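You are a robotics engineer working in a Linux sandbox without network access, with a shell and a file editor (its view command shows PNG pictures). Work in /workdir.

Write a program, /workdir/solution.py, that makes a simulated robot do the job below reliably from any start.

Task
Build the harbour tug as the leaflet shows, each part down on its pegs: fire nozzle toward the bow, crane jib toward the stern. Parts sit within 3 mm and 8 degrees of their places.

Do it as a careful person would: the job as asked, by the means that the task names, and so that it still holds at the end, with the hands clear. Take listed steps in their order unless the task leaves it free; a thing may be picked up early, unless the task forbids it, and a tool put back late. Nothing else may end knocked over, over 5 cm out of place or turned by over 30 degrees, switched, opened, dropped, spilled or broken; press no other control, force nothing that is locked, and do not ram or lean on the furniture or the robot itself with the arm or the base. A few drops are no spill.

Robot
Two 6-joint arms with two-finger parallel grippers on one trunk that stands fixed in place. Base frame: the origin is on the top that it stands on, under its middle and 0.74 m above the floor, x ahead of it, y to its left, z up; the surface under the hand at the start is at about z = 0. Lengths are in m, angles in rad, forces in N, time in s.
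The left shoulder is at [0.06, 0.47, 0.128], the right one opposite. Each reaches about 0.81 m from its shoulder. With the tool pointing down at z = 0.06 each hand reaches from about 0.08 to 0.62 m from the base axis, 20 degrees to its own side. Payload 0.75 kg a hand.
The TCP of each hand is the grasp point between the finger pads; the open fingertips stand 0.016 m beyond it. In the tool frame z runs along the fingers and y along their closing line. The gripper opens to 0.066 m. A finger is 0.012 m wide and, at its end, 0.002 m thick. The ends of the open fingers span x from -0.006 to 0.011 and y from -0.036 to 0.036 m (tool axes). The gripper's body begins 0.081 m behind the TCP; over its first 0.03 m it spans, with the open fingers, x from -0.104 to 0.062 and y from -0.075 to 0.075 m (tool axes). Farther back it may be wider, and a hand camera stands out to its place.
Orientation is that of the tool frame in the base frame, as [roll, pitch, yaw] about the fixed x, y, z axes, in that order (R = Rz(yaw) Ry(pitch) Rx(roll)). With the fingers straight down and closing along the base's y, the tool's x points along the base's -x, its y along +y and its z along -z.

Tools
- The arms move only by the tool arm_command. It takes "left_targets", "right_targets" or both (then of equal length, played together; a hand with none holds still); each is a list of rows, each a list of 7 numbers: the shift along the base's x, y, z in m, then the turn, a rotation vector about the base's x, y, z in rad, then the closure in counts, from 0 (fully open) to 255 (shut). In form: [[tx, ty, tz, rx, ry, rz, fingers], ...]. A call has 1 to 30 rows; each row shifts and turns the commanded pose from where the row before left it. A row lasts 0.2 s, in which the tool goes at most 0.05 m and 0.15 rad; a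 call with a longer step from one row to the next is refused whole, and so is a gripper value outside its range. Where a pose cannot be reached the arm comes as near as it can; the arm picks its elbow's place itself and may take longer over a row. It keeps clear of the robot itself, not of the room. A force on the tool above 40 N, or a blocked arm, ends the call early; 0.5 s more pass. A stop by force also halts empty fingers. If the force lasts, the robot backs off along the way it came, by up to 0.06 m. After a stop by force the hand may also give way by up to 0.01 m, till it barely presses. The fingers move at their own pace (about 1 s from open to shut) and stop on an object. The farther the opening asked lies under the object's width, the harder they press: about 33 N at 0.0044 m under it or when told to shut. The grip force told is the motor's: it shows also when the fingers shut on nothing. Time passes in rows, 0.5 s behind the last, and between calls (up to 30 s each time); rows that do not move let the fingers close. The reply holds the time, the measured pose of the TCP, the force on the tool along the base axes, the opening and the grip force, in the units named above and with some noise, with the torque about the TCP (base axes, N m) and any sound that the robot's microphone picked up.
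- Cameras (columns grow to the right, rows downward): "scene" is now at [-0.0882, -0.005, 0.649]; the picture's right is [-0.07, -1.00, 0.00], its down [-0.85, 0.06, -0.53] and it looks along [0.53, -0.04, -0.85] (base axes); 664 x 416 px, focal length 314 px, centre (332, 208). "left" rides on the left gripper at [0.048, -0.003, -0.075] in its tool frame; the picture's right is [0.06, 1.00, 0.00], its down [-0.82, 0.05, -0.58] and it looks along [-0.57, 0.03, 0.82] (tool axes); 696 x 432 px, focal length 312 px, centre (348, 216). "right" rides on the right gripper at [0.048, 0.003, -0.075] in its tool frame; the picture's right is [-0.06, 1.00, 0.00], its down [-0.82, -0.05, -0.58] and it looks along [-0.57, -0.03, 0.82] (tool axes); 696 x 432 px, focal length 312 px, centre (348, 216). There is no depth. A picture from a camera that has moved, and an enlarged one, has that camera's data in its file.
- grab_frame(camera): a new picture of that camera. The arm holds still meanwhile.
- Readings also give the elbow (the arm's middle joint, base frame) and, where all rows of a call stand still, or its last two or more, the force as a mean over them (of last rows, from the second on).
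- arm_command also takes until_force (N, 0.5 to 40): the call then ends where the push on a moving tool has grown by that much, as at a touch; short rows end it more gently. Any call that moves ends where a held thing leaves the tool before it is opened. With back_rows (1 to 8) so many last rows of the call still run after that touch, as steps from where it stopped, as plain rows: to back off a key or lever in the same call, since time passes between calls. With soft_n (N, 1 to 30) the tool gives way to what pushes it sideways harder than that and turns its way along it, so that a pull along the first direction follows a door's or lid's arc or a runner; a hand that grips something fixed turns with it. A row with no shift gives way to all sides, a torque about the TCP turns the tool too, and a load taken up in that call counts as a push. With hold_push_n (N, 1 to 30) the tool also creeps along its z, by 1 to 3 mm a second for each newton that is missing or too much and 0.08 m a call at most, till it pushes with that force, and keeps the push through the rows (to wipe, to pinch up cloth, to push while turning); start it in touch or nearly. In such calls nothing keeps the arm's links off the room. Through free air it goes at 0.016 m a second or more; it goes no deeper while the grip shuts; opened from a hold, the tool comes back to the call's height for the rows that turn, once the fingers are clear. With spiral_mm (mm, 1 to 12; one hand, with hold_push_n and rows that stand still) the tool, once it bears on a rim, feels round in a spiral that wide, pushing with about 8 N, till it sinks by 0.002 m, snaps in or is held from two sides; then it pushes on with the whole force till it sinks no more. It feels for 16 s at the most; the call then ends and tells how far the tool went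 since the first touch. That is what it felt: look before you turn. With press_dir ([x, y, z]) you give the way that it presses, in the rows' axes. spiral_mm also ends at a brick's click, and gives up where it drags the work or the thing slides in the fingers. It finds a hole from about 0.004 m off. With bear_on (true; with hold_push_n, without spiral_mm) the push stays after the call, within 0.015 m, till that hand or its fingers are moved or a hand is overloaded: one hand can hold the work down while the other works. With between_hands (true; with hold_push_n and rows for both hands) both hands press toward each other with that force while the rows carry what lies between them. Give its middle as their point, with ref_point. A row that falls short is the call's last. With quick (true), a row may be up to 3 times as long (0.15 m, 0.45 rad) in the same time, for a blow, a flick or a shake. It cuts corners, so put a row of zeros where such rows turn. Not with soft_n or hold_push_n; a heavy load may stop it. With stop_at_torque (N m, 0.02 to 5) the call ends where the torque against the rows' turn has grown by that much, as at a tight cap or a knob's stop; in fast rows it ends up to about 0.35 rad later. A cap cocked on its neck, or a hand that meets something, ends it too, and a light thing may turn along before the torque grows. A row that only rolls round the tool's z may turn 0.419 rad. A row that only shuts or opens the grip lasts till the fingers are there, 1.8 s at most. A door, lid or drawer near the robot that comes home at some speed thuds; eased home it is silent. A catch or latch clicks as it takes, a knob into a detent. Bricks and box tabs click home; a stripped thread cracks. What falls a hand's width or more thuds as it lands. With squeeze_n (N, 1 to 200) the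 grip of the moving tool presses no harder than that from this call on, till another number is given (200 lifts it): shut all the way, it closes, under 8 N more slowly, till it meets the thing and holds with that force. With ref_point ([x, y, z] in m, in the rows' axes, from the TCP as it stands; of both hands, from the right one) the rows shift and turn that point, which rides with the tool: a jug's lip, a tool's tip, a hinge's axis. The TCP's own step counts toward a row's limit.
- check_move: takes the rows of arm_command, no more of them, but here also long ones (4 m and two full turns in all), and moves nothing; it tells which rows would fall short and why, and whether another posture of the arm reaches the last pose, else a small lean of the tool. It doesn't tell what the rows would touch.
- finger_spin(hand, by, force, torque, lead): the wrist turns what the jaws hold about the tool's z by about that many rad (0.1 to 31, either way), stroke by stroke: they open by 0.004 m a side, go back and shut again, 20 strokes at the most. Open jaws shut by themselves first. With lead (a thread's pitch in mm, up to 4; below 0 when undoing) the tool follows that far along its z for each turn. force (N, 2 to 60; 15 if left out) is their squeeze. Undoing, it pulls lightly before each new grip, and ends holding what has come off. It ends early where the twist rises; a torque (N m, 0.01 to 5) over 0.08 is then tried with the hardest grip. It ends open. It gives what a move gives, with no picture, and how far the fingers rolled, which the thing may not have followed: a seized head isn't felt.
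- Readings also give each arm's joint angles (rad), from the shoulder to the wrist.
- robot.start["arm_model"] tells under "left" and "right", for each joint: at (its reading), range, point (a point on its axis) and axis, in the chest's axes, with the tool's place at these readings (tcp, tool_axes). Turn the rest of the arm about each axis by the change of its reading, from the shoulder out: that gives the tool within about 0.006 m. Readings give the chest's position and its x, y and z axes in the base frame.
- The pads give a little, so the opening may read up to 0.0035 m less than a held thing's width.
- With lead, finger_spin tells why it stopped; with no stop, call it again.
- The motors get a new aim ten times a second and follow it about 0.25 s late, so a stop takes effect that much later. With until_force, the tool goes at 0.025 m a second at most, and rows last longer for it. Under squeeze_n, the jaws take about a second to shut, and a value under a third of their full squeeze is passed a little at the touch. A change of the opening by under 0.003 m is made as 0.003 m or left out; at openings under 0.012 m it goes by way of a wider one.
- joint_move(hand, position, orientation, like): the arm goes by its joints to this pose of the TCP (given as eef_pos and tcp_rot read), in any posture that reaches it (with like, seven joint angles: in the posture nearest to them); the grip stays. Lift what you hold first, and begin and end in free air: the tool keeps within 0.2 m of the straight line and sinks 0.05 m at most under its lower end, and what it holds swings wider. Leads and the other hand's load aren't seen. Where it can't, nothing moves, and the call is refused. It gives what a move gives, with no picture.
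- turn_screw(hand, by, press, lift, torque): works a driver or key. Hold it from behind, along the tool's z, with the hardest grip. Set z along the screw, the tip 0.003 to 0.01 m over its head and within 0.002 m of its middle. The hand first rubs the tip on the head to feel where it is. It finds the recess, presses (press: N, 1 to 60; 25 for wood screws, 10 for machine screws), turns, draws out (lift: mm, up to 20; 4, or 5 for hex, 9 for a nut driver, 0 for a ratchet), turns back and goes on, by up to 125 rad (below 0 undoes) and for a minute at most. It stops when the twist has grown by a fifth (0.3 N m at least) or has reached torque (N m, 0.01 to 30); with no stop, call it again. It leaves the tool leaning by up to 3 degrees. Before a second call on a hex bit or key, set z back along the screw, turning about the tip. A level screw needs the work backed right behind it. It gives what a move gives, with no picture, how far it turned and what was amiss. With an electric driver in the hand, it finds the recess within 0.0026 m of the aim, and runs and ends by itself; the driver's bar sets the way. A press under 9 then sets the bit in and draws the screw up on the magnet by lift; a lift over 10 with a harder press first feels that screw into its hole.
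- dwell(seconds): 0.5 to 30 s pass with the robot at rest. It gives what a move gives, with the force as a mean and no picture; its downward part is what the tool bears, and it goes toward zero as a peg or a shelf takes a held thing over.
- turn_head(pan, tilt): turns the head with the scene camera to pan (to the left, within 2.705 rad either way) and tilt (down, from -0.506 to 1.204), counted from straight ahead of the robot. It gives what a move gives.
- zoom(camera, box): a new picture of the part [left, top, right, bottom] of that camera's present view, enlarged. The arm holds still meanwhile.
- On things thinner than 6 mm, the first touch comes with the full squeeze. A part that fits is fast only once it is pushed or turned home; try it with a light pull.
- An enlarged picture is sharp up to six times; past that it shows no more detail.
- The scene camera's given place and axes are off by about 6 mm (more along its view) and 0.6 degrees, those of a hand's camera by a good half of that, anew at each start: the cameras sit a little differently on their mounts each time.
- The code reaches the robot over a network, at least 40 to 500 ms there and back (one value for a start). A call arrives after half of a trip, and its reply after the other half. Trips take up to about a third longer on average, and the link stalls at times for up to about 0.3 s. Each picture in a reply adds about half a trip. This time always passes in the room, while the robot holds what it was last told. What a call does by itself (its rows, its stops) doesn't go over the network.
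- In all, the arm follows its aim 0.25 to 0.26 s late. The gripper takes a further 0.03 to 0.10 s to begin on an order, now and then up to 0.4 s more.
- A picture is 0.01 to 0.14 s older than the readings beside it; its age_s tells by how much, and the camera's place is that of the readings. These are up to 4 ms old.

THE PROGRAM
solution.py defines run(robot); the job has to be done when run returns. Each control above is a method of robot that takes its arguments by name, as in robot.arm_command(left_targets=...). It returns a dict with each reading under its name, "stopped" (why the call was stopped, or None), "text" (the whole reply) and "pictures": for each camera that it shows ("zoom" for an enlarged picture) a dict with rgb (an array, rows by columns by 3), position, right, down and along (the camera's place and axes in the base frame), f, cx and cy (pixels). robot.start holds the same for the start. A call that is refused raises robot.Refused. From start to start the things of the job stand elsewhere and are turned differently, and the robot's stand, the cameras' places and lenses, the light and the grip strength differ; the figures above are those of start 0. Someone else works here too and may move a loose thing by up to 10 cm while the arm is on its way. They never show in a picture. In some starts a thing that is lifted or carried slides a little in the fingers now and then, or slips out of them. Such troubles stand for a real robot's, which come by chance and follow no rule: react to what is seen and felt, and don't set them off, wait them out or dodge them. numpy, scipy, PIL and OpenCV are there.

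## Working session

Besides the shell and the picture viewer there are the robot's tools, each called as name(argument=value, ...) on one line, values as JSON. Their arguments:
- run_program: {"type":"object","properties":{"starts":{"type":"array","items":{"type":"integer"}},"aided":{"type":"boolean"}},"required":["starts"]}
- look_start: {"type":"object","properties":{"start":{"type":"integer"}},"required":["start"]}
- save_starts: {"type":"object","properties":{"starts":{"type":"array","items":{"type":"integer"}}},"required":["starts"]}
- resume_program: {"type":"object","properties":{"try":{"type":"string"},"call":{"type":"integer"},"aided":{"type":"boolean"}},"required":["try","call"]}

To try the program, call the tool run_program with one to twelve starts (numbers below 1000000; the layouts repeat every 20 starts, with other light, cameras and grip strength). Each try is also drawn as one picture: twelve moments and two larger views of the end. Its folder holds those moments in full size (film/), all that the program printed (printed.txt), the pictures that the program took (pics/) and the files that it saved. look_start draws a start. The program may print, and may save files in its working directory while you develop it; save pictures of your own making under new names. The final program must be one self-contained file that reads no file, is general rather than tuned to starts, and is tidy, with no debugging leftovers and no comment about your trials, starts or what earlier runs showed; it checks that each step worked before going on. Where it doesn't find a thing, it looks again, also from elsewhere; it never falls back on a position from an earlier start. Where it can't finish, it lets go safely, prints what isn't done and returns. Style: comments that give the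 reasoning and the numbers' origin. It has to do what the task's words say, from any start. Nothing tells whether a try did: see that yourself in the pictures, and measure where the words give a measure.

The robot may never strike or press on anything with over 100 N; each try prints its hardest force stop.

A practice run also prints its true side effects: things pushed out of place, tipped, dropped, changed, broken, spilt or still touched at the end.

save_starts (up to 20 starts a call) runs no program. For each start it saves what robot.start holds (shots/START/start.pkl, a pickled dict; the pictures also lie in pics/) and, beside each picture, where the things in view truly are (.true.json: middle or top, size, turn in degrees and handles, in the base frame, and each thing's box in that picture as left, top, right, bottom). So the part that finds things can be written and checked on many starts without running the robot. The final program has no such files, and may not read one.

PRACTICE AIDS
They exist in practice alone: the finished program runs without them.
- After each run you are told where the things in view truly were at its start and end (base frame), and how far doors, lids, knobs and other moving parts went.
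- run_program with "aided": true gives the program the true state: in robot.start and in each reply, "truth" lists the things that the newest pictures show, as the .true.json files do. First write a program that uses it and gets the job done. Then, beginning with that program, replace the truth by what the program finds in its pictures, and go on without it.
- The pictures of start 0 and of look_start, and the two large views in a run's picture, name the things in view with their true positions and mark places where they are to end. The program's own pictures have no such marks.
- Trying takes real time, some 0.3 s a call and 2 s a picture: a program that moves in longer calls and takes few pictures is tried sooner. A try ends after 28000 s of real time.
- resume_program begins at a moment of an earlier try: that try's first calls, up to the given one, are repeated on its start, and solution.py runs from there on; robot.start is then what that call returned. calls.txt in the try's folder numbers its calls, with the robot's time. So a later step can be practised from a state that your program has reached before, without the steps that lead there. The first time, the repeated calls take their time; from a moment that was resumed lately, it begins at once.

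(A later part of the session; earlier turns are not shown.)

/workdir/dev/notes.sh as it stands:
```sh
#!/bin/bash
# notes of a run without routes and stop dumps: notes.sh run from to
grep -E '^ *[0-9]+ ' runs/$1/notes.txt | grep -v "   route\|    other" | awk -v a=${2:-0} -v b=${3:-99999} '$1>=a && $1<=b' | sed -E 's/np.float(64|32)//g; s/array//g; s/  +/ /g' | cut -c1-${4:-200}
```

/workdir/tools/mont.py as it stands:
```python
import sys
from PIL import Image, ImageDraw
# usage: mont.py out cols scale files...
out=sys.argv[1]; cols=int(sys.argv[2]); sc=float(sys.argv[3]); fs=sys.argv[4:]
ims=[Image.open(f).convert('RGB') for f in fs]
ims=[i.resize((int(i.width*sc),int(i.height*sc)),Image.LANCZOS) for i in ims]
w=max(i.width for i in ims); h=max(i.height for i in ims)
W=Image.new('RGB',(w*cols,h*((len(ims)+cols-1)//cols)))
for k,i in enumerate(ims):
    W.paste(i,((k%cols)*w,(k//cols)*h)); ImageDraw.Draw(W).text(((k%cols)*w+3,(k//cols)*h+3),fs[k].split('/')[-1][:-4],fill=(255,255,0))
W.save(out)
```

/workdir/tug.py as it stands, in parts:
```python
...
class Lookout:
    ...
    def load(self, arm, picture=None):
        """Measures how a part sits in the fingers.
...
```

run_program(starts=[140,141,142,143,144,145,146,147,148,149,150,151])

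```text
start 140: the program ran to its end; ended at 1352 s after 1034 calls; force stops 0; side effects: none; picture: runs/025_start140/film.png
truly, at the start (base frame, m): tug hull middle [0.201, -0.052, 0.037], turned -103.0 degrees; deckhouse middle [0.417, 0.39, 0.017], turned -70.0 degrees; towing winch middle [0.273, -0.347, 0.015], turned 118.0 degrees; towing post middle [0.199, 0.285, 0.014], turned -139.0 degrees; deck hatch middle [0.373, -0.239, 0.006], turned 98.0 degrees; anchor windlass middle [0.227, 0.231, 0.012], turned -41.0 degrees; capstan middle [0.358, -0.392, 0.011], turned -45.0 degrees; bollard middle [0.22, 0.411, 0.01], turned -146.0 degrees; bollard middle [0.423, -0.163, 0.01], turned 164.0 degrees; life raft middle [0.105, -0.34, 0.011], turned -79.0 degrees; life raft middle [0.398, 0.215, 0.011], turned 126.0 degrees; lifeboat middle [0.303, -0.417, 0.012], turned 125.0 degrees; crane post middle [0.047, 0.095, 0.022], turned 138.0 degrees; crane jib middle [0.295, 0.425, 0.012], turned 39.0 degrees; smoke stack middle [0.28, 0.185, 0.02], turned 48.0 degrees; smoke stack middle [0.349, -0.311, 0.02], turned -131.0 degrees
truly, at the end (base frame, m): tug hull middle [0.202, -0.052, 0.037], turned -103.0 degrees; deckhouse middle [0.195, -0.081, 0.083], turned -103.0 degrees; towing winch middle [0.218, 0.016, 0.081], turned -103.0 degrees; towing post middle [0.228, 0.059, 0.08], turned -103.0 degrees; deck hatch middle [0.237, 0.102, 0.072], turned 77.0 degrees; anchor windlass middle [0.172, -0.178, 0.078], turned 77.0 degrees; capstan middle [0.164, -0.216, 0.077], turned 107.0 degrees; bollard middle [0.276, 0.075, 0.076], turned -103.0 degrees; bollard middle [0.191, 0.094, 0.076], turned 77.0 degrees; life raft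 middle [0.242, -0.092, 0.077], turned 77.0 degrees; life raft middle [0.148, -0.07, 0.077], turned 77.0 degrees; lifeboat middle [0.171, 0.027, 0.078], turned 77.0 degrees; crane post middle [0.262, -0.005, 0.088], turned -103.0 degrees; crane jib middle [0.266, 0.013, 0.114], turned -103.0 degrees; smoke stack middle [0.192, -0.029, 0.112], turned 77.0 degrees; smoke stack middle [0.221, -0.035, 0.112], turned -103.0 degrees
The tug is built.
calls 1034 real 1866

start 141: the program ran to its end; ended at 1323 s after 755 calls; force stops 0; side effects: none; picture: runs/025_start141/film.png
truly, at the start (base frame, m): tug hull middle [0.329, -0.045, 0.037], turned -89.0 degrees; deckhouse middle [0.39, 0.325, 0.017], turned 125.0 degrees; towing winch middle [0.257, -0.327, 0.015], turned 81.0 degrees; towing post middle [0.491, -0.007, 0.014], turned 165.0 degrees; deck hatch middle [0.385, -0.362, 0.006], turned 130.0 degrees; anchor windlass middle [0.132, -0.051, 0.012], turned -53.0 degrees; capstan middle [0.348, -0.437, 0.011], turned -44.0 degrees; bollard middle [0.248, 0.379, 0.01], turned -143.0 degrees; bollard middle [0.178, -0.405, 0.01], turned 60.0 degrees; life raft middle [0.39, -0.278, 0.011], turned -14.0 degrees; life raft middle [0.272, 0.21, 0.011], turned -72.0 degrees; lifeboat middle [0.327, -0.269, 0.012], turned -174.0 degrees; crane post middle [0.204, 0.254, 0.022], turned 97.0 degrees; crane jib middle [0.495, 0.439, 0.012], turned -131.0 degrees; smoke stack middle [0.115, 0.2, 0.02], turned 2.0 degrees; smoke stack middle [0.434, -0.362, 0.02], turned -85.0 degrees
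truly, at the end (base frame, m): tug hull middle [0.329, -0.045, 0.037], turned -89.0 degrees; deckhouse middle [0.33, -0.074, 0.083], turned -89.0 degrees; towing winch middle [0.327, 0.026, 0.081], turned -89.0 degrees; towing post middle [0.326, 0.07, 0.08], turned 91.0 degrees; deck hatch middle [0.326, 0.114, 0.072], turned -89.0 degrees; anchor windlass middle [0.332, -0.174, 0.078], turned 91.0 degrees; capstan middle [0.332, -0.213, 0.077], turned 52.0 degrees; bollard middle [0.37, 0.097, 0.076], turned 91.0 degrees; bollard middle [0.282, 0.095, 0.076], turned -89.0 degrees; life raft middle [0.378, -0.073, 0.077], turned 91.0 degrees; life raft middle [0.282, -0.076, 0.077], turned -89.0 degrees; lifeboat middle [0.28, 0.025, 0.078], turned -89.0 degrees; crane post middle [0.375, 0.016, 0.088], turned -89.0 degrees; crane jib middle [0.375, 0.035, 0.114], turned -89.0 degrees; smoke stack middle [0.314, -0.025, 0.112], turned -89.0 degrees; smoke stack middle [0.343, -0.024, 0.112], turned 91.0 degrees
The tug is built.
calls 755 real 1844

start 142: the program ran to its end; ended at 3084 s after 1082 calls; force stops 0; side effects: none; picture: runs/025_start142/film.png
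truly, at the start (base frame, m): tug hull middle [0.251, -0.04, 0.037], turned -90.0 degrees; deckhouse middle [0.337, 0.322, 0.017], turned -178.0 degrees; towing winch middle [0.412, -0.271, 0.015], turned 12.0 degrees; towing post middle [0.179, 0.326, 0.014], turned -152.0 degrees; deck hatch middle [0.144, -0.201, 0.006], turned 89.0 degrees; anchor windlass middle [0.27, 0.406, 0.012], turned 106.0 degrees; capstan middle [0.104, -0.275, 0.011], turned 113.0 degrees; bollard middle [0.379, 0.044, 0.01], turned -99.0 degrees; bollard middle [0.425, -0.33, 0.01], turned 171.0 degrees; life raft middle [0.436, -0.493, 0.011], turned 55.0 degrees; life raft middle [0.048, 0.203, 0.011], turned 125.0 degrees; lifeboat middle [0.435, -0.129, 0.012], turned -170.0 degrees; crane post middle [0.351, 0.084, 0.022], turned 77.0 degrees; crane jib middle [0.353, 0.406, 0.012], turned 161.0 degrees; smoke stack middle [0.111, 0.114, 0.02], turned -135.0 degrees; smoke stack middle [0.377, -0.459, 0.02], turned 59.0 degrees
truly, at the end (base frame, m): tug hull middle [0.251, -0.041, 0.037], turned -90.0 degrees; deckhouse middle [0.251, -0.071, 0.083], turned -90.0 degrees; towing winch middle [0.252, 0.029, 0.081], turned 90.0 degrees; towing post middle [0.252, 0.073, 0.08], turned -90.0 degrees; deck hatch middle [0.251, 0.118, 0.072], turned -90.0 degrees; anchor windlass middle [0.252, -0.171, 0.078], turned -90.0 degrees; capstan middle [0.251, -0.208, 0.077], turned -82.0 degrees; bollard middle [0.296, 0.099, 0.076], turned 90.0 degrees; bollard middle [0.208, 0.1, 0.076], turned -90.0 degrees; life raft middle [0.299, -0.071, 0.077], turned -90.0 degrees; life raft middle [0.203, -0.071, 0.077], turned -90.0 degrees; lifeboat middle [0.203, 0.029, 0.078], turned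 -90.0 degrees; crane post middle [0.3, 0.019, 0.088], turned -90.0 degrees; crane jib middle [0.353, 0.406, 0.012], turned 161.0 degrees; smoke stack middle [0.111, 0.114, 0.02], turned -135.0 degrees; smoke stack middle [0.377, -0.459, 0.02], turned 59.0 degrees
Setback: the left arm was stopped: stopped in row 5 (left hand): the held thing left the tool; the commanded pose is now the measured one.
Setback: the deckhouse is nowhere to be seen.
Setback: the deckhouse is nowhere to be seen.
Setback: the deckhouse is nowhere to be seen.
Not built in: deckhouse, crane jib, wheelhouse, fire nozzle, smoke stack, smoke stack, roof, mast, radar.
calls 1082 real 5524

start 143: the program ran to its end; ended at 1082 s after 779 calls; force stops 0; side effects: none; picture: runs/025_start143/film.png
truly, at the start (base frame, m): tug hull middle [0.297, -0.041, 0.037], turned -91.0 degrees; deckhouse middle [0.456, 0.304, 0.017], turned -103.0 degrees; towing winch middle [0.257, -0.531, 0.015], turned -30.0 degrees; towing post middle [0.181, 0.209, 0.014], turned -110.0 degrees; deck hatch middle [0.171, -0.249, 0.006], turned 141.0 degrees; anchor windlass middle [0.431, 0.012, 0.012], turned 0.0 degrees; capstan middle [0.144, -0.34, 0.011], turned -118.0 degrees; bollard middle [0.311, 0.289, 0.01], turned 172.0 degrees; bollard middle [0.326, -0.377, 0.01], turned -140.0 degrees; life raft middle [0.327, -0.544, 0.011], turned -55.0 degrees; life raft middle [0.25, 0.429, 0.011], turned -28.0 degrees; lifeboat middle [0.419, -0.464, 0.012], turned 158.0 degrees; crane post middle [0.117, 0.095, 0.022], turned -131.0 degrees; crane jib middle [0.465, 0.085, 0.012], turned -152.0 degrees; smoke stack middle [0.443, 0.418, 0.02], turned -42.0 degrees; smoke stack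 middle [0.479, -0.13, 0.02], turned -134.0 degrees
truly, at the end (base frame, m): tug hull middle [0.297, -0.041, 0.037], turned -91.0 degrees; deckhouse middle [0.297, -0.071, 0.083], turned -91.0 degrees; towing winch middle [0.298, 0.029, 0.081], turned 89.0 degrees; towing post middle [0.3, 0.073, 0.08], turned 89.0 degrees; deck hatch middle [0.3, 0.117, 0.072], turned -91.0 degrees; anchor windlass middle [0.295, -0.171, 0.078], turned 89.0 degrees; capstan middle [0.294, -0.209, 0.077], turned 96.0 degrees; bollard middle [0.344, 0.099, 0.076], turned -91.0 degrees; bollard middle [0.256, 0.1, 0.076], turned 89.0 degrees; life raft middle [0.345, -0.072, 0.077], turned 89.0 degrees; life raft middle [0.249, -0.07, 0.077], turned 89.0 degrees; lifeboat middle [0.25, 0.03, 0.078], turned -91.0 degrees; crane post middle [0.346, 0.018, 0.088], turned -91.0 degrees; crane jib middle [0.347, 0.036, 0.114], turned -91.0 degrees; smoke stack middle [0.283, -0.021, 0.112], turned -91.0 degrees; smoke stack middle [0.313, -0.021, 0.112], turned -91.0 degrees
Setback: the bollard is no longer there.
The tug is built.
calls 779 real 1841

start 144: the program ran to its end; ended at 1355 s after 1327 calls; force stops 0; side effects: none; picture: runs/025_start144/film.png
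truly, at the start (base frame, m): tug hull middle [0.307, -0.165, 0.037], turned 91.0 degrees; deckhouse middle [0.399, 0.163, 0.017], turned -69.0 degrees; towing winch middle [0.383, -0.456, 0.015], turned -70.0 degrees; towing post middle [0.473, -0.041, 0.014], turned 99.0 degrees; deck hatch middle [0.548, -0.16, 0.006], turned -158.0 degrees; anchor windlass middle [0.29, 0.306, 0.012], turned -46.0 degrees; capstan middle [0.17, -0.279, 0.011], turned 159.0 degrees; bollard middle [0.431, 0.051, 0.01], turned -153.0 degrees; bollard middle [0.493, -0.158, 0.01], turned -117.0 degrees; life raft middle [0.3, -0.496, 0.011], turned -169.0 degrees; life raft middle [0.4, 0.268, 0.011], turned -140.0 degrees; lifeboat middle [0.18, -0.541, 0.012], turned 75.0 degrees; crane post middle [0.181, -0.071, 0.022], turned -85.0 degrees; crane jib middle [0.278, 0.237, 0.012], turned 175.0 degrees; smoke stack middle [0.492, -0.092, 0.02], turned 168.0 degrees; smoke stack middle [0.109, -0.164, 0.02], turned -175.0 degrees
truly, at the end (base frame, m): tug hull middle [0.308, -0.165, 0.037], turned 91.0 degrees; deckhouse middle [0.307, -0.135, 0.083], turned 91.0 degrees; towing winch middle [0.309, -0.235, 0.081], turned -89.0 degrees; towing post middle [0.309, -0.279, 0.08], turned 91.0 degrees; deck hatch middle [0.31, -0.323, 0.072], turned 91.0 degrees; anchor windlass middle [0.306, -0.035, 0.078], turned -89.0 degrees; capstan middle [0.305, 0.003, 0.077], turned -53.0 degrees; bollard middle [0.353, -0.304, 0.076], turned -89.0 degrees; bollard middle [0.266, -0.305, 0.076], turned -89.0 degrees; life raft middle [0.259, -0.136, 0.077], turned -89.0 degrees; life raft middle [0.355, -0.134, 0.077], turned -89.0 degrees; lifeboat middle [0.357, -0.234, 0.078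], turned -89.0 degrees; crane post middle [0.26, -0.225, 0.088], turned -90.0 degrees; crane jib middle [0.26, -0.243, 0.114], turned 90.0 degrees; smoke stack middle [0.323, -0.184, 0.112], turned 91.0 degrees; smoke stack middle [0.293, -0.185, 0.112], turned 91.0 degrees
Setback: the right arm was stopped: out of reach.
Setback: the deckhouse is no longer there.
The tug is built.
calls 1327 real 2094

start 145: the program ran to its end; ended at 1273 s after 811 calls; force stops 0; side effects: none; picture: runs/025_start145/film.png
truly, at the start (base frame, m): tug hull middle [0.257, -0.025, 0.037], turned -88.0 degrees; deckhouse middle [0.338, 0.287, 0.017], turned -122.0 degrees; towing winch middle [0.11, -0.182, 0.015], turned -145.0 degrees; towing post middle [0.124, 0.092, 0.014], turned 34.0 degrees; deck hatch middle [0.049, -0.147, 0.006], turned -17.0 degrees; anchor windlass middle [0.371, -0.053, 0.012], turned 100.0 degrees; capstan middle [0.266, -0.512, 0.011], turned 124.0 degrees; bollard middle [0.15, 0.036, 0.01], turned 33.0 degrees; bollard middle [0.089, 0.004, 0.01], turned 86.0 degrees; life raft middle [0.252, -0.384, 0.011], turned 86.0 degrees; life raft middle [0.246, 0.329, 0.011], turned -102.0 degrees; lifeboat middle [0.279, -0.444, 0.012], turned -22.0 degrees; crane post middle [0.274, 0.42, 0.022], turned 49.0 degrees; crane jib middle [0.43, -0.003, 0.012], turned -101.0 degrees; smoke stack middle [0.139, 0.357, 0.02], turned 85.0 degrees; smoke stack middle [0.324, -0.302, 0.02], turned 144.0 degrees
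truly, at the end (base frame, m): tug hull middle [0.257, -0.025, 0.037], turned -88.0 degrees; deckhouse middle [0.258, -0.055, 0.083], turned -88.0 degrees; towing winch middle [0.255, 0.045, 0.081], turned 92.0 degrees; towing post middle [0.253, 0.089, 0.08], turned -88.0 degrees; deck hatch middle [0.252, 0.133, 0.072], turned -88.0 degrees; anchor windlass middle [0.261, -0.155, 0.078], turned -88.0 degrees; capstan middle [0.262, -0.193, 0.077], turned 51.0 degrees; bollard middle [0.296, 0.116, 0.076], turned -88.0 degrees; bollard middle [0.208, 0.114, 0.076], turned 92.0 degrees; life raft middle [0.21, -0.057, 0.077], turned 92.0 degrees; lifeboat middle [0.206, 0.044, 0.078], turned -88.0 degrees; crane post middle [0.303, 0.037, 0.088], turned 92.0 degrees; crane jib middle [0.303, 0.056, 0.114], turned -88.0 degrees; smoke stack middle [0.241, -0.006, 0.112], turned -88.0 degrees; smoke stack middle [0.271, -0.004, 0.112], turned -88.0 degrees; fire nozzle middle [0.26, -0.113, 0.105], turned -88.0 degrees
The tug is built.
calls 811 real 1847

start 146: the program ran to its end; ended at 1056 s after 786 calls; force stops 0; side effects: none; picture: runs/025_start146/film.png
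truly, at the start (base frame, m): tug hull middle [0.249, -0.118, 0.037], turned -92.0 degrees; deckhouse middle [0.398, 0.092, 0.017], turned -76.0 degrees; towing winch middle [0.312, -0.441, 0.015], turned -110.0 degrees; towing post middle [0.174, 0.135, 0.014], turned -52.0 degrees; deck hatch middle [0.431, -0.543, 0.006], turned -158.0 degrees; anchor windlass middle [0.146, 0.045, 0.012], turned -18.0 degrees; capstan middle [0.289, -0.544, 0.011], turned -8.0 degrees; bollard middle [0.073, 0.05, 0.01], turned 176.0 degrees; bollard middle [0.115, -0.207, 0.01], turned 11.0 degrees; life raft middle [0.422, -0.135, 0.011], turned -177.0 degrees; life raft middle [0.242, 0.197, 0.011], turned 48.0 degrees; lifeboat middle [0.247, -0.506, 0.012], turned 76.0 degrees; crane post middle [0.107, -0.105, 0.022], turned 29.0 degrees; crane jib middle [0.332, 0.205, 0.012], turned -137.0 degrees; smoke stack middle [0.082, 0.345, 0.02], turned 48.0 degrees; smoke stack middle [0.436, -0.395, 0.02], turned 126.0 degrees
truly, at the end (base frame, m): tug hull middle [0.25, -0.118, 0.037], turned -92.0 degrees; deckhouse middle [0.248, -0.148, 0.083], turned -92.0 degrees; towing winch middle [0.252, -0.048, 0.081], turned 88.0 degrees; towing post middle [0.254, -0.004, 0.08], turned -92.0 degrees; deck hatch middle [0.255, 0.04, 0.072], turned -92.0 degrees; anchor windlass middle [0.245, -0.248, 0.078], turned -92.0 degrees; capstan middle [0.244, -0.286, 0.077], turned 114.0 degrees; bollard middle [0.298, 0.021, 0.076], turned -92.0 degrees; bollard middle [0.211, 0.024, 0.076], turned -92.0 degrees; life raft middle [0.296, -0.15, 0.077], turned -92.0 degrees; life raft middle [0.201, -0.146, 0.077], turned 88.0 degrees; lifeboat middle [0.204, -0.046, 0.078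], turned -92.0 degrees; crane post middle [0.3, -0.06, 0.088], turned -92.0 degrees; crane jib middle [0.301, -0.042, 0.114], turned -92.0 degrees; smoke stack middle [0.235, -0.098, 0.112], turned -92.0 degrees; smoke stack middle [0.265, -0.098, 0.112], turned -92.0 degrees
The tug is built.
calls 786 real 1914

start 147: the program ran to its end; ended at 1691 s after 964 calls; force stops 0; side effects: none; picture: runs/025_start147/film.png
truly, at the start (base frame, m): tug hull middle [0.249, 0.004, 0.037], turned -88.0 degrees; deckhouse middle [0.311, 0.338, 0.017], turned 108.0 degrees; towing winch middle [0.322, -0.462, 0.015], turned -134.0 degrees; towing post middle [0.383, 0.373, 0.014], turned 3.0 degrees; deck hatch middle [0.36, -0.048, 0.006], turned -97.0 degrees; anchor windlass middle [0.405, 0.008, 0.012], turned 2.0 degrees; capstan middle [0.229, -0.229, 0.011], turned -119.0 degrees; bollard middle [0.389, 0.237, 0.01], turned -37.0 degrees; bollard middle [0.283, -0.342, 0.01], turned -99.0 degrees; life raft middle [0.076, -0.27, 0.011], turned -122.0 degrees; life raft middle [0.215, 0.32, 0.011], turned -115.0 degrees; lifeboat middle [0.421, -0.356, 0.012], turned 124.0 degrees; crane post middle [0.372, 0.185, 0.022], turned 160.0 degrees; crane jib middle [0.441, 0.138, 0.012], turned 68.0 degrees; smoke stack middle [0.394, 0.302, 0.02], turned 55.0 degrees; smoke stack middle [-0.003, -0.085, 0.02], turned -5.0 degrees
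truly, at the end (base frame, m): tug hull middle [0.249, 0.004, 0.037], turned -88.0 degrees; deckhouse middle [0.251, -0.026, 0.083], turned -88.0 degrees; towing winch middle [0.247, 0.074, 0.081], turned 92.0 degrees; towing post middle [0.245, 0.118, 0.08], turned 92.0 degrees; deck hatch middle [0.244, 0.161, 0.072], turned -88.0 degrees; anchor windlass middle [0.253, -0.126, 0.078], turned 92.0 degrees; capstan middle [0.255, -0.164, 0.077], turned 98.0 degrees; bollard middle [0.289, 0.145, 0.076], turned -88.0 degrees; bollard middle [0.201, 0.142, 0.076], turned -88.0 degrees; life raft middle [0.299, -0.024, 0.077], turned 92.0 degrees; life raft middle [0.203, -0.028, 0.077], turned 92.0 degrees; lifeboat middle [0.199, 0.072, 0.078], turned -88.0 degrees; crane post middle [0.295, 0.065, 0.088], turned -89.0 degrees; crane jib middle [0.295, 0.083, 0.114], turned -89.0 degrees; smoke stack middle [0.264, 0.025, 0.112], turned 92.0 degrees; smoke stack middle [0.234, 0.023, 0.112], turned -88.0 degrees
Setback: the fingers haven't got the deck hatch by its sides.
Setback: the deck hatch is no longer there.
The tug is built.
calls 964 real 2113

start 148: the program ran to its end; ended at 1322 s after 952 calls; force stops 0; side effects: none; picture: runs/025_start148/film.png
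truly, at the start (base frame, m): tug hull middle [0.256, 0.07, 0.037], turned -89.0 degrees; deckhouse middle [0.425, 0.297, 0.017], turned -84.0 degrees; towing winch middle [0.126, -0.278, 0.015], turned 129.0 degrees; towing post middle [0.188, 0.343, 0.014], turned -58.0 degrees; deck hatch middle [0.185, -0.406, 0.006], turned -73.0 degrees; anchor windlass middle [0.315, 0.41, 0.012], turned 3.0 degrees; capstan middle [0.259, -0.197, 0.011], turned -120.0 degrees; bollard middle [0.11, 0.16, 0.01], turned -9.0 degrees; bollard middle [0.407, -0.448, 0.01], turned 133.0 degrees; life raft middle [0.136, -0.055, 0.011], turned -137.0 degrees; life raft middle [0.38, 0.14, 0.011], turned -175.0 degrees; lifeboat middle [0.046, -0.308, 0.012], turned 62.0 degrees; crane post middle [0.12, 0.345, 0.022], turned 174.0 degrees; crane jib middle [0.381, 0.437, 0.012], turned -105.0 degrees; smoke stack middle [0.271, 0.297, 0.02], turned -161.0 degrees; smoke stack middle [0.331, -0.293, 0.02], turned -14.0 degrees
truly, at the end (base frame, m): tug hull middle [0.256, 0.07, 0.037], turned -89.0 degrees; deckhouse middle [0.257, 0.04, 0.083], turned -89.0 degrees; towing winch middle [0.255, 0.141, 0.081], turned -89.0 degrees; towing post middle [0.254, 0.184, 0.08], turned -89.0 degrees; deck hatch middle [0.253, 0.228, 0.072], turned -89.0 degrees; anchor windlass middle [0.259, -0.06, 0.078], turned 91.0 degrees; capstan middle [0.26, -0.098, 0.077], turned 139.0 degrees; bollard middle [0.298, 0.211, 0.076], turned -89.0 degrees; bollard middle [0.21, 0.209, 0.076], turned -89.0 degrees; life raft middle [0.209, 0.04, 0.077], turned 91.0 degrees; life raft middle [0.305, 0.041, 0.077], turned -89.0 degrees; lifeboat middle [0.207, 0.14, 0.078], turned -89.0 degrees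; crane post middle [0.304, 0.131, 0.088], turned -89.0 degrees; crane jib middle [0.304, 0.149, 0.114], turned -89.0 degrees; smoke stack middle [0.272, 0.09, 0.112], turned 91.0 degrees; smoke stack middle [0.241, 0.09, 0.112], turned 91.0 degrees
Setback: the fingers haven't got the roof by its sides.
Setback: the roof doesn't lie as it seemed to.
Setback: the fingers haven't got the roof by its sides.
Setback: there is no room to grip the roof.
Setback: there is no room to grip the roof.
Setback: no hand can take the roof.
Setback: no hand can take the roof.
Setback: the roof is nowhere to be seen.
Not built in: roof, mast, radar.
calls 952 real 2047

start 149: the program ran to its end; ended at 1241 s after 859 calls; force stops 0; side effects: none; picture: runs/025_start149/film.png
truly, at the start (base frame, m): tug hull middle [0.309, -0.169, 0.037], turned -94.0 degrees; deckhouse middle [0.31, 0.19, 0.017], turned -10.0 degrees; towing winch middle [0.466, -0.368, 0.015], turned -45.0 degrees; towing post middle [0.203, 0.277, 0.014], turned 76.0 degrees; deck hatch middle [0.471, -0.243, 0.006], turned 110.0 degrees; anchor windlass middle [0.043, 0.087, 0.012], turned -11.0 degrees; capstan middle [0.26, -0.448, 0.011], turned -124.0 degrees; bollard middle [0.172, 0.086, 0.01], turned 172.0 degrees; bollard middle [0.46, -0.584, 0.01], turned 94.0 degrees; life raft middle [0.261, -0.393, 0.011], turned 61.0 degrees; life raft middle [0.248, 0.063, 0.011], turned -115.0 degrees; lifeboat middle [0.165, -0.247, 0.012], turned -168.0 degrees; crane post middle [0.453, -0.069, 0.022], turned 68.0 degrees; crane jib middle [0.335, 0.334, 0.012], turned -15.0 degrees; smoke stack middle [0.402, 0.077, 0.02], turned -157.0 degrees; smoke stack middle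 [0.362, -0.5, 0.02], turned 18.0 degrees
truly, at the end (base frame, m): tug hull middle [0.309, -0.169, 0.037], turned -94.0 degrees; deckhouse middle [0.307, -0.198, 0.083], turned -94.0 degrees; towing winch middle [0.315, -0.098, 0.081], turned 86.0 degrees; towing post middle [0.317, -0.055, 0.08], turned -95.0 degrees; deck hatch middle [0.321, -0.011, 0.072], turned -94.0 degrees; anchor windlass middle [0.299, -0.298, 0.078], turned -94.0 degrees; capstan middle [0.296, -0.336, 0.077], turned 153.0 degrees; bollard middle [0.276, -0.026, 0.076], turned 86.0 degrees; bollard middle [0.364, -0.032, 0.076], turned -94.0 degrees; life raft middle [0.355, -0.202, 0.077], turned -94.0 degrees; life raft middle [0.259, -0.195, 0.077], turned -94.0 degrees; lifeboat middle [0.266, -0.095, 0.078], turned 85.0 degrees; crane post middle [0.362, -0.112, 0.088], turned 86.0 degrees; crane jib middle [0.363, -0.094, 0.114], turned -94.0 degrees; smoke stack middle [0.296, -0.147, 0.112], turned -94.0 degrees; smoke stack middle [0.326, -0.149, 0.112], turned -94.0 degrees
The tug is built.
calls 859 real 1909

start 150: the program ran to its end; ended at 1293 s after 845 calls; force stops 0; side effects: none; picture: runs/025_start150/film.png
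truly, at the start (base frame, m): tug hull middle [0.302, -0.083, 0.037], turned -95.0 degrees; deckhouse middle [0.427, 0.251, 0.017], turned -96.0 degrees; towing winch middle [0.308, -0.497, 0.015], turned 79.0 degrees; towing post middle [0.505, 0.118, 0.014], turned 171.0 degrees; deck hatch middle [0.198, -0.333, 0.006], turned 91.0 degrees; anchor windlass middle [0.158, 0.136, 0.012], turned -149.0 degrees; capstan middle [0.366, -0.424, 0.011], turned -179.0 degrees; bollard middle [0.22, 0.312, 0.01], turned -146.0 degrees; bollard middle [0.222, -0.466, 0.01], turned -117.0 degrees; life raft middle [0.444, -0.142, 0.011], turned -165.0 degrees; life raft middle [0.493, 0.047, 0.011], turned -6.0 degrees; lifeboat middle [0.519, -0.06, 0.012], turned -163.0 degrees; crane post middle [0.408, 0.439, 0.022], turned -25.0 degrees; crane jib middle [0.446, 0.382, 0.012], turned -39.0 degrees; smoke stack middle [0.364, 0.268, 0.02], turned 52.0 degrees; smoke stack middle [0.42, -0.29, 0.02], turned -172.0 degrees
truly, at the end (base frame, m): tug hull middle [0.303, -0.082, 0.037], turned -95.0 degrees; deckhouse middle [0.3, -0.112, 0.083], turned -95.0 degrees; towing winch middle [0.308, -0.012, 0.081], turned -95.0 degrees; towing post middle [0.312, 0.032, 0.08], turned 85.0 degrees; deck hatch middle [0.315, 0.076, 0.072], turned -95.0 degrees; anchor windlass middle [0.292, -0.212, 0.078], turned 85.0 degrees; capstan middle [0.289, -0.249, 0.077], turned -19.0 degrees; bollard middle [0.358, 0.054, 0.076], turned -95.0 degrees; bollard middle [0.27, 0.061, 0.076], turned 85.0 degrees; life raft middle [0.348, -0.116, 0.077], turned 85.0 degrees; life raft middle [0.253, -0.108, 0.077], turned -95.0 degrees; lifeboat middle [0.261, -0.008, 0.078],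 turned -95.0 degrees; crane post middle [0.355, -0.026, 0.088], turned -95.0 degrees; crane jib middle [0.357, -0.008, 0.114], turned -95.0 degrees; smoke stack middle [0.29, -0.061, 0.112], turned -95.0 degrees; smoke stack middle [0.32, -0.063, 0.112], turned 85.0 degrees
Setback: the left arm was stopped: stopped in row 5 (left hand): the held thing left the tool; the commanded pose is now the measured one.
The tug is built.
calls 845 real 2177

start 151: the program ran to its end; ended at 1676 s after 904 calls; force stops 0; side effects: none; picture: runs/025_start151/film.png
truly, at the start (base frame, m): tug hull middle [0.297, -0.123, 0.037], turned -90.0 degrees; deckhouse middle [0.445, -0.051, 0.017], turned 80.0 degrees; towing winch middle [0.28, -0.505, 0.015], turned 84.0 degrees; towing post middle [0.227, 0.182, 0.014], turned 85.0 degrees; deck hatch middle [0.132, -0.598, 0.006], turned 145.0 degrees; anchor windlass middle [0.303, 0.281, 0.012], turned 141.0 degrees; capstan middle [0.28, -0.392, 0.011], turned -63.0 degrees; bollard middle [0.497, 0.351, 0.01], turned 78.0 degrees; bollard middle [0.412, -0.509, 0.01], turned 17.0 degrees; life raft middle [0.467, -0.508, 0.011], turned -64.0 degrees; lifeboat middle [0.465, -0.348, 0.012], turned -88.0 degrees; crane post middle [0.325, 0.16, 0.022], turned 158.0 degrees; crane jib middle [0.313, 0.22, 0.012], turned 163.0 degrees; smoke stack middle [0.2, -0.11, 0.02], turned 174.0 degrees; smoke stack middle [0.315, -0.618, 0.02], turned -127.0 degrees; fire nozzle middle [0.41, -0.393, 0.013], turned 100.0 degrees
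truly, at the end (base frame, m): tug hull middle [0.297, -0.123, 0.037], turned -90.0 degrees; deckhouse middle [0.298, -0.153, 0.083], turned -90.0 degrees; towing winch middle [0.297, -0.053, 0.081], turned 90.0 degrees; towing post middle [0.298, -0.009, 0.08], turned 90.0 degrees; deck hatch middle [0.298, 0.035, 0.072], turned 90.0 degrees; anchor windlass middle [0.297, -0.253, 0.078], turned 90.0 degrees; capstan middle [0.297, -0.291, 0.077], turned -179.0 degrees; bollard middle [0.342, 0.017, 0.076], turned 89.0 degrees; bollard middle [0.254, 0.017, 0.076], turned -90.0 degrees; life raft middle [0.345, -0.153, 0.077], turned 90.0 degrees; life raft middle [0.249, -0.153, 0.077], turned 90.0 degrees; lifeboat middle [0.25, -0.053, 0.078], turned 90.0 degrees; crane post middle [0.346, -0.064, 0.088], turned 90.0 degrees; crane jib middle [0.346, -0.045, 0.114], turned -90.0 degrees; smoke stack middle [0.283, -0.102, 0.112], turned -90.0 degrees; smoke stack middle [0.313, -0.103, 0.112], turned 90.0 degrees
Setback: the left arm was stopped: stopped in row 4 (left hand): the held thing left the tool; the commanded pose is now the measured one.
The tug is built.
calls 904 real 2376
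```

```bash
cd /workdir; grep -n "MISHAP\|PICK deckhouse" runs/025_start142/notes.txt | cut -c1-160 | head; n=$(grep -m1 "PICK deckhouse" runs/025_start142/notes.txt | awk '{print $1}'); dev/notes.sh 025_start142 $n $((n+60)) 190 | head -50
```

```text
267: 549 PICK deckhouse left cost 0.86 direct True width 52 lean 15.00 at [ 329.85  325.79    0.17   -0.03   -0.31 -177.72] q [-0.41  0.42  1.84 -0.14  1.08 -0.
298: 561 MISHAP the left arm was stopped: stopped in row 5 (left hand): the held thing left the tool; the commanded pose is now the measured one 
376: 740 MISHAP the deckhouse is nowhere to be seen 
450: 909 MISHAP the deckhouse is nowhere to be seen 
523:1076 MISHAP the deckhouse is nowhere to be seen 
 549 PICK deckhouse left cost 0.86 direct True width 52 lean 15.00 at [ 329.85 325.79 0.17 -0.03 -0.31 -177.72] q [-0.41 0.42 1.84 -0.14 1.08 -0.44]
 551 part deckhouse q 0.75 [-0.02 0.3 -0.22 -0.2 -0.13 -0.13] z -0.05
 553 pick miss [-0.13 0.16 1.02]
 554 grip gap 51.40 of 52 [ 0.69 0.3 0.15 0.02 -0.02 -0.15]
 556 load q 0.70 [ 0.05 0.05 0.04 -0.03 0.04 0.12]
 561 STOP clock: 931.4
 561 MISHAP the left arm was stopped: stopped in row 5 (left hand): the held thing left the tool; the commanded pose is now the measured one 
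 562 LOST near [248.48 -61.61 120.56]
 567 survey [('fire nozzle', [366.0, -65.0], 0, 0.65)]
 567 survey []
 576 survey [('wheelhouse', [104.0, 2.0], 1, 0.66), ('fire nozzle', [364.0, -65.0], 0, 0.71)]
 576 survey []
 578 next view right [ 368.54 -102.3 210. 173.69 47.24 0. ] 15.00 ['deckhouse']
 585 survey []
 585 survey []
 585 next view left [368.54 102.3 210. 76.07 163.14 0. ] 4.00 ['deckhouse']
 595 survey []
 595 survey []
 595 next view left [-54.72 306.17 210. 159.66 83.11 0. ] 0.00 ['deckhouse']
```

```bash
cd /workdir; n=$(grep -m1 "PICK roof" runs/025_start148/notes.txt | awk '{print $1}'); dev/notes.sh 025_start148 $n $((n+150)) 190 | head -90; cat dev/pics.py | head -30
```

```text
 714 PICK roof right cost 11.49 direct False width 53.63 lean 38.00 at [495.09 -46.48 0.31 -0.26 0.07 107.32] q [ 1. 0.91 1.14 -0.81 0.75 1.29]
 716 part roof q 0.74 [-0.33 -1.05 -0.25 -0.52 -0.11 0.41] z 0.06
 718 pick miss [0.29 0.15 0.24]
 719 grip gap 0.00 of 53.63 [-2.33 1.14 0.14 -0.14 -0.55 -0.31]
 719 MISHAP the fingers haven't got the roof by its sides 
 726 PICK roof right cost 11.36 direct False width 52.28 lean 21.48 at [493.99 -46.47 0.06 -0.58 -0. -72.27] q [ 0.91 1.06 0.74 -0.38 1.09 -2.58]
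 728 part roof q 0.29 [-11.89 -10.91 0.84 -0.37 0.01 7.93] z 0.88
 728 stance 0 0.70 0.76 True 0.74 [510.65 -59.91 0.95 -0.15 0.01 115.65]
 728 stance 180 0.72 0.64 True 0.70 [ 510.57 -59.91 10.76 -95.66 -152.14 -0.35]
 728 stance 161 0.71 0.64 True 0.70 [ 510.59 -59.89 10.83 -95.57 -151.88 0.33]
 728 stance 161 0.52 0.66 True 0.36 [505.52 -59.09 16.04 -35.54 160.85 -2.51]
 728 stance 90 0.28 0.51 False 0.74 [ 500.91 -37.1 23.78 -25.11 113.25 -112.51]
 728 stance 90 0.36 0.61 False 0.74 [491.18 -65.98 24.37 -21.67 86.05 18.82]
 728 MISHAP the roof doesn't lie as it seemed to 
 733 PICK roof right cost 13.87 direct False width 51.29 lean 18.80 at [510.66 -59.95 0.96 -0.47 0.05 115.63] q [ 0.87 1.11 0.62 -0.34 1.17 -1.18]
 735 part roof q 0.79 [-1.13 -1.11 0.75 -0.09 0.05 -0.14] z 1.72
 737 pick miss [2.25 0.14 0.48]
 738 grip gap 0.00 of 51.29 [-0.13 -4.18 0.29 0.72 -0.16 0.38]
 738 MISHAP the fingers haven't got the roof by its sides 
 747 PICK roof left cost 14.44 direct False width 51.57 lean 33.65 at [512.14 -60.48 1.72 -0.57 -0. 115.49] q [-0.9 1.21 0.51 0.21 0.87 0.16]
 749 part roof q 0.75 [ 3.21 15.78 -0.72 -0.09 0.46 -4.13] z 1.10
 749 MISHAP there is no room to grip the roof 
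 758 PICK roof right cost 18.21 direct False width 54.66 lean 25.41 at [527.77 -56.59 1.1 0.2 -0.04 -68.64] q [ 0.89 1.2 0.49 -0.46 1.24 -1.3 ]
 760 part roof q 0.77 [ 1.85 -0.69 0.47 -0.12 0.46 0.04] z 1.58
 760 MISHAP there is no room to grip the roof 
 762 MISHAP no hand can take the roof 
 769 survey [('radar', [444.0, 159.0], 0, 0.71)]
 769 survey [('roof', [528.0, -55.0], 0, 0.68)]
 769 MISHAP no hand can take the roof 
 776 survey [('radar', [444.0, 158.0], 0, 0.71)]
 776 survey [('roof', [528.0, -55.0], 0, 0.68)]
 784 survey []
 784 survey [('roof', [520.0, -58.0], 179, 0.74)]
 788 survey [('roof', [527.0, -56.0], 0, 0.76)]
 788 survey []
 788 next view right [ 368.54 -102.3 210. 76.07 -163.14 -0. ] 43.20 ['roof']
 794 survey [('radar', [444.0, 157.0], 0, 0.74)]
 794 survey [('roof', [529.0, -56.0], 0, 0.69)]
 794 next view left [368.54 102.3 210. 76.07 163.14 0. ] 3.88 ['roof']
 804 survey [('roof', [528.0, -57.0], 0, 0.72), ('radar', [444.0, 157.0], 0, 0.6)]
 804 survey []
 804 next view right [ 495.03 -267.14 210. 143.01 -109.31 0. ] 0.50 ['roof']
 823 survey [('mast', [329.0, 475.0], 0, 0.66), ('radar', [442.0, 155.0], 0, 0.74)]
 823 survey [('roof', [520.0, -58.0], 179, 0.75)]
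 835 survey [('radar', [443.0, 157.0], 0, 0.75), ('roof', [527.0, -56.0], 0, 0.77)]
 835 survey []
 835 next view right [ 368.54 -102.3 210. 76.07 -163.14 -0. ] 209.00 ['roof']
 843 survey [('radar', [444.0, 156.0], 0, 0.74)]
 843 survey [('roof', [528.0, -56.0], 0, 0.69)]
 843 next view left [368.14 613.69 210. 179.8 8.52 0. ] 168.00 ['roof']
 854 survey []
 854 survey []
 854 next view right [ 260. -470. 210. 0. 180. 0.] 97.00 ['roof']
"""pics.py out cols scale run:n run:n ... : montage of the pictures of these calls"""
from fitmodel import *
import subprocess,functools
get=functools.lru_cache(None)(load_log)
fs=[]
for a in sys.argv[4:]:
    r,n=a.split(':'); L=get(r if '_' in r else '%s_start%s'%(sorted(glob.glob(f'/workdir/runs/*_start{r}'))[-1].split('/')[-1][:3],r))
    for k in n.split(','):
        lo,_,hi=k.partition('-'); fs+=[e['file'] for e in L[int(lo):int(hi or lo)+1] if 'file' in e]
subprocess.run([sys.executable,'/workdir/tools/mont.py']+sys.argv[1:4]+fs)
```

```bash
cd /workdir; ./py dev/pics.py /tmp/a.png 2 0.9 025_start148:714-716,726-728 ; grep -o "truly.*" runs/025_start148/printed.txt | head -1 | cut -c1-100; ./py - <<'EOF'
import pickle
K=pickle.load(open('/workdir/runs/025_start148/kept.pkl','rb'))
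r=[k for k in K if k['kind']=='room'][0]
print([T[:2,3].round() for T in r['cards']], [(n,T[:3,3].round()) for n,T in r['loose'] if T[0,3]>400])
EOF
```

```text
[array([496., 225.]), array([500., 795.]), array([ 472., -320.])] [('bollard', array([ 404., -454.,    0.])), ('roof', array([499., -44.,   0.])), ('radar', array([444., 159.,  -0.])), ('deckhouse', array([429., 292.,   0.]))]
```

View /tmp/a.png

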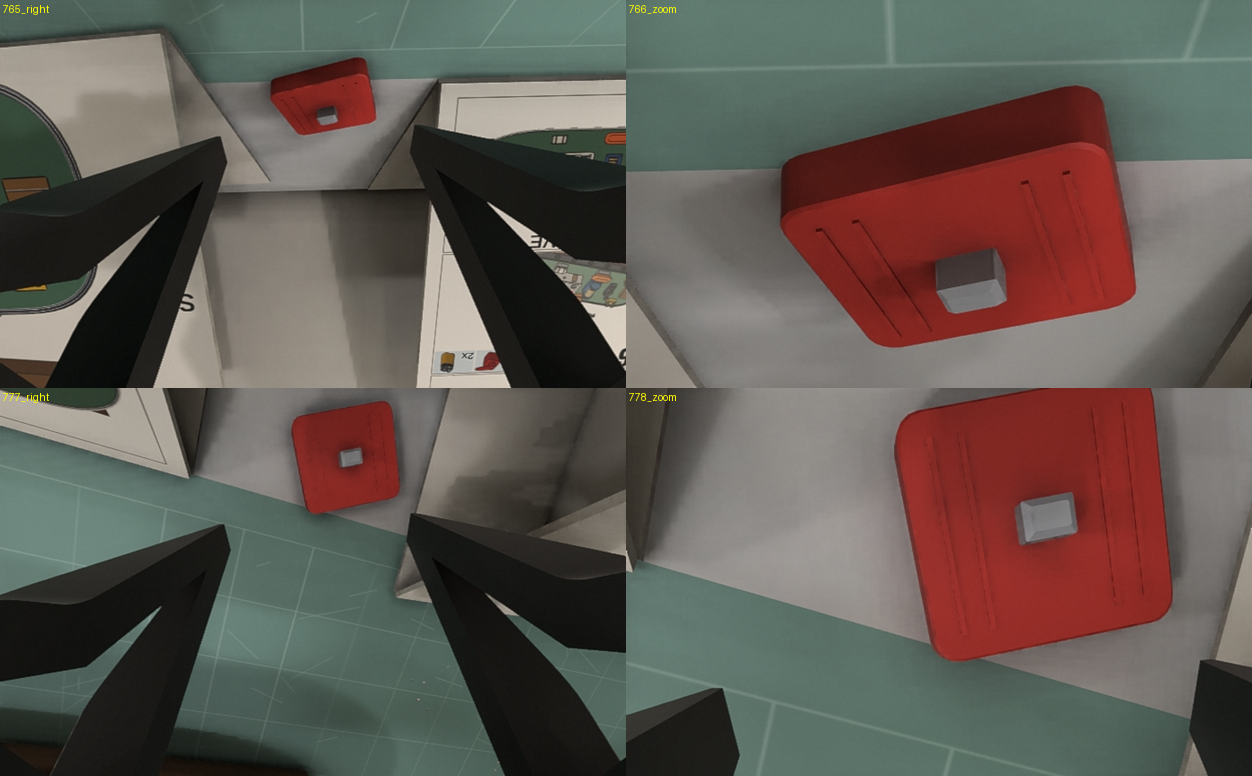

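```bash
cd /workdir; cat dev/mock.py; cat dev/tight.py | head -50
```

```text
"""planner test without the simulator: exact kinematics, true poses"""
import sys,json,glob,pickle,time; sys.path[:0]=['/workdir','/workdir/dev']
import devlog, tug
from tug import *
V=np.load('/workdir/dev/selfcol.npy')
def cyl(X,R,H):
    a=np.hypot(X[...,0],X[...,1])-R; b=X[...,2]-H
    return np.hypot(a.clip(min=0),b.clip(min=0))+np.minimum(np.maximum(a,b),0)
def meets(arm,T):
    S=V[2:].reshape(-1,4); X=carry(T,S[:,:3]); Y=X-(*arm.shoulder[:2],0)
    return (np.minimum(cyl(Y,*V[:2]),cyl(Y,102,8))-S[:,3]).min()<2
class Bot:
    class Refused(Exception): pass
    def __init__(s): s.start=pickle.load(open('/workdir/shots/0/start.pkl','rb')); s.n=0; s.asked=0
def send(a,aims,rest=2):
    a.robot.n+=1; a.gap=np.interp(-a.closure,-np.array(a.CLOSURES),a.GAPS)
    if a.closure==255: a.gap=a.robot.width-0.7
def follow(a,steps,touch):
    a.joints=steps[-1]; a.aim=a.forward(a.joints); send(a,[])
    if touch and a.load: 
        floor=a.robot.floor; h=(a.tool@a.load.pose)[2,3]
        if h<floor: a.joints=a.joints_for(raised(a.tool,floor-h))
def refusals(a,poses,gap,alone=False):
    a.robot.asked+=1; st=a.steps(poses,35)
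    return [len(st)-1-k for k,q in enumerate(st) if meets(a,a.forward(q)) or q[4]>2.199]
Arm.send,Arm.follow,Arm.refusals=send,follow,refusals
def layout(s):
    f=glob.glob(f'/workdir/rooms/{s}.pkl')
    if f: return pickle.load(open(f[0],'rb'))
    things={}
    for f in glob.glob(f'/workdir/shots/{s}/pics/*.true.json'):
        for t in json.load(open(f))['things']: things[(t['name'],round(t['centre'][0],2),round(t['centre'][1],2))]=t
    loose=[]
    for t in things.values():
        T=upright(*np.array(t['centre'][:2])*1000,0,t['yaw']*DEG)
        if t['name']=='tug hull': hull=raised(T,66)
        elif t['name'] in SHAPES: loose.append((t['name'],T@pose(-SHAPES[t['name']].middle*(1,1,0))))
    x=max(492,max(T[0,3] for _,T in loose if abs(T[1,3])<450)+30)
    return dict(hull=hull,loose=loose,cards=[upright(x,y,0) for y in (-285,210)],wall=min(-600,min(T[1,3] for _,T in loose)-60))
def make(room):
    bot=Bot(); devlog.S.robot=bot; b=Builder(bot); b.gauge.place[:]=*room['hull'][:3,3],yaw_of(room['hull'])
    b.room.cards,b.room.wall=room['cards'],room['wall']; b.room.loose=[Part(n,T.copy()) for n,T in room['loose']]
    for a in b.arms: a.joints=a.joints_for(a.rest); a.aim=a.rest; a.adrift=False
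    b.look.loose_part=lambda arm,part:True; b.look.load=lambda *a:None
    def search(near): raise Impasse('search')
    b.look.search=search
    take,sd=b.take,b.set_down
    def take2(pick):
        bot.width=pick.hold.width; bot.picks.append(pick); take(pick)
    def sd2(*a): bot.floor=0; sd(*a)
    def aim(arm,step): seat=b.gauge.hull@b.room.seat(step); bot.floor=seat[2,3]; return seat
    def check(arm,step): b.room.built[step]=b.room.seat(step)
    b.take,b.set_down,b.aim,b.check=take2,sd2,aim,check; bot.picks=[]
    return bot,b
def test(s,room):
    bot,b=make(room); t=time.process_time(); out=[]
    for step in LEAFLET:
        if not any(p.name==step.name for p in b.room.loose): b.room.built[step]=b.room.seat(step); continue
        n=len(bot.picks); ok=b.persist(b.do,step)
        P=bot.picks[n:]
        if not ok: out.append('FAILED '+step.name+str([p.pose[:2,3].round() for p in b.room.loose if p.name==step.name])); b.room.built[step]=b.room.seat(step); b.room.loose.remove(next(p for p in b.room.loose if p.name==step.name)) if any(p.name==step.name for p in b.room.loose) else 0; [setattr(a,'load',None) for a in b.arms]
        elif len(P)>1 or P[0].cost>3: out.append(step.name+':'+'>'.join('%s%.1f%s'%(p.arm.name[0],p.cost,'*' if p.hold.shut is not None else '') for p in P))
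    print(s,'cpu %.0f moves %d asks %d'%(time.process_time()-t,bot.n,bot.asked),'; '.join(out),flush=True)
if __name__=='__main__':
    if '-v' in sys.argv: devlog.S.f=sys.stdout
    for s in [int(a) for a in sys.argv[1:] if a!='-v']: test(s,layout(s))
"""how many picks each awkward part has, with the room seen a little wrongly"""
import sys; sys.path[:0]=['/workdir','/workdir/dev']
from mock import *
rng=np.random.default_rng(0)
for a in sys.argv[1:]:
    s,name=a.split(':'); out=[]
    for trial in range(3):
        room=layout(int(s)); room['loose']=[(n,pose((*rng.normal(0,2.5,2),0))@T) for n,T in room['loose']]; bot,b=make(room)
        k=[st.name for st in LEAFLET].index(name)
        for st in LEAFLET[:k]: b.room.built[st]=b.room.seat(st)
        b.room.loose=[p for p in b.room.loose if p.name in [st.name for st in LEAFLET[k:]]]
        P=[p for p in b.room.loose if p.name==name]; t=time.time()
        C=list(itertools.islice(b.planner.choices(P,b.planner.finishes(LEAFLET[k])),40))
        out.append('%d picks %.1f..%.1f asks %d %.0fs'%(len(C),C[0].cost if C else 0,C[-1].cost if C else 0,bot.asked,time.time()-t))
    print(a,out,flush=True)
```

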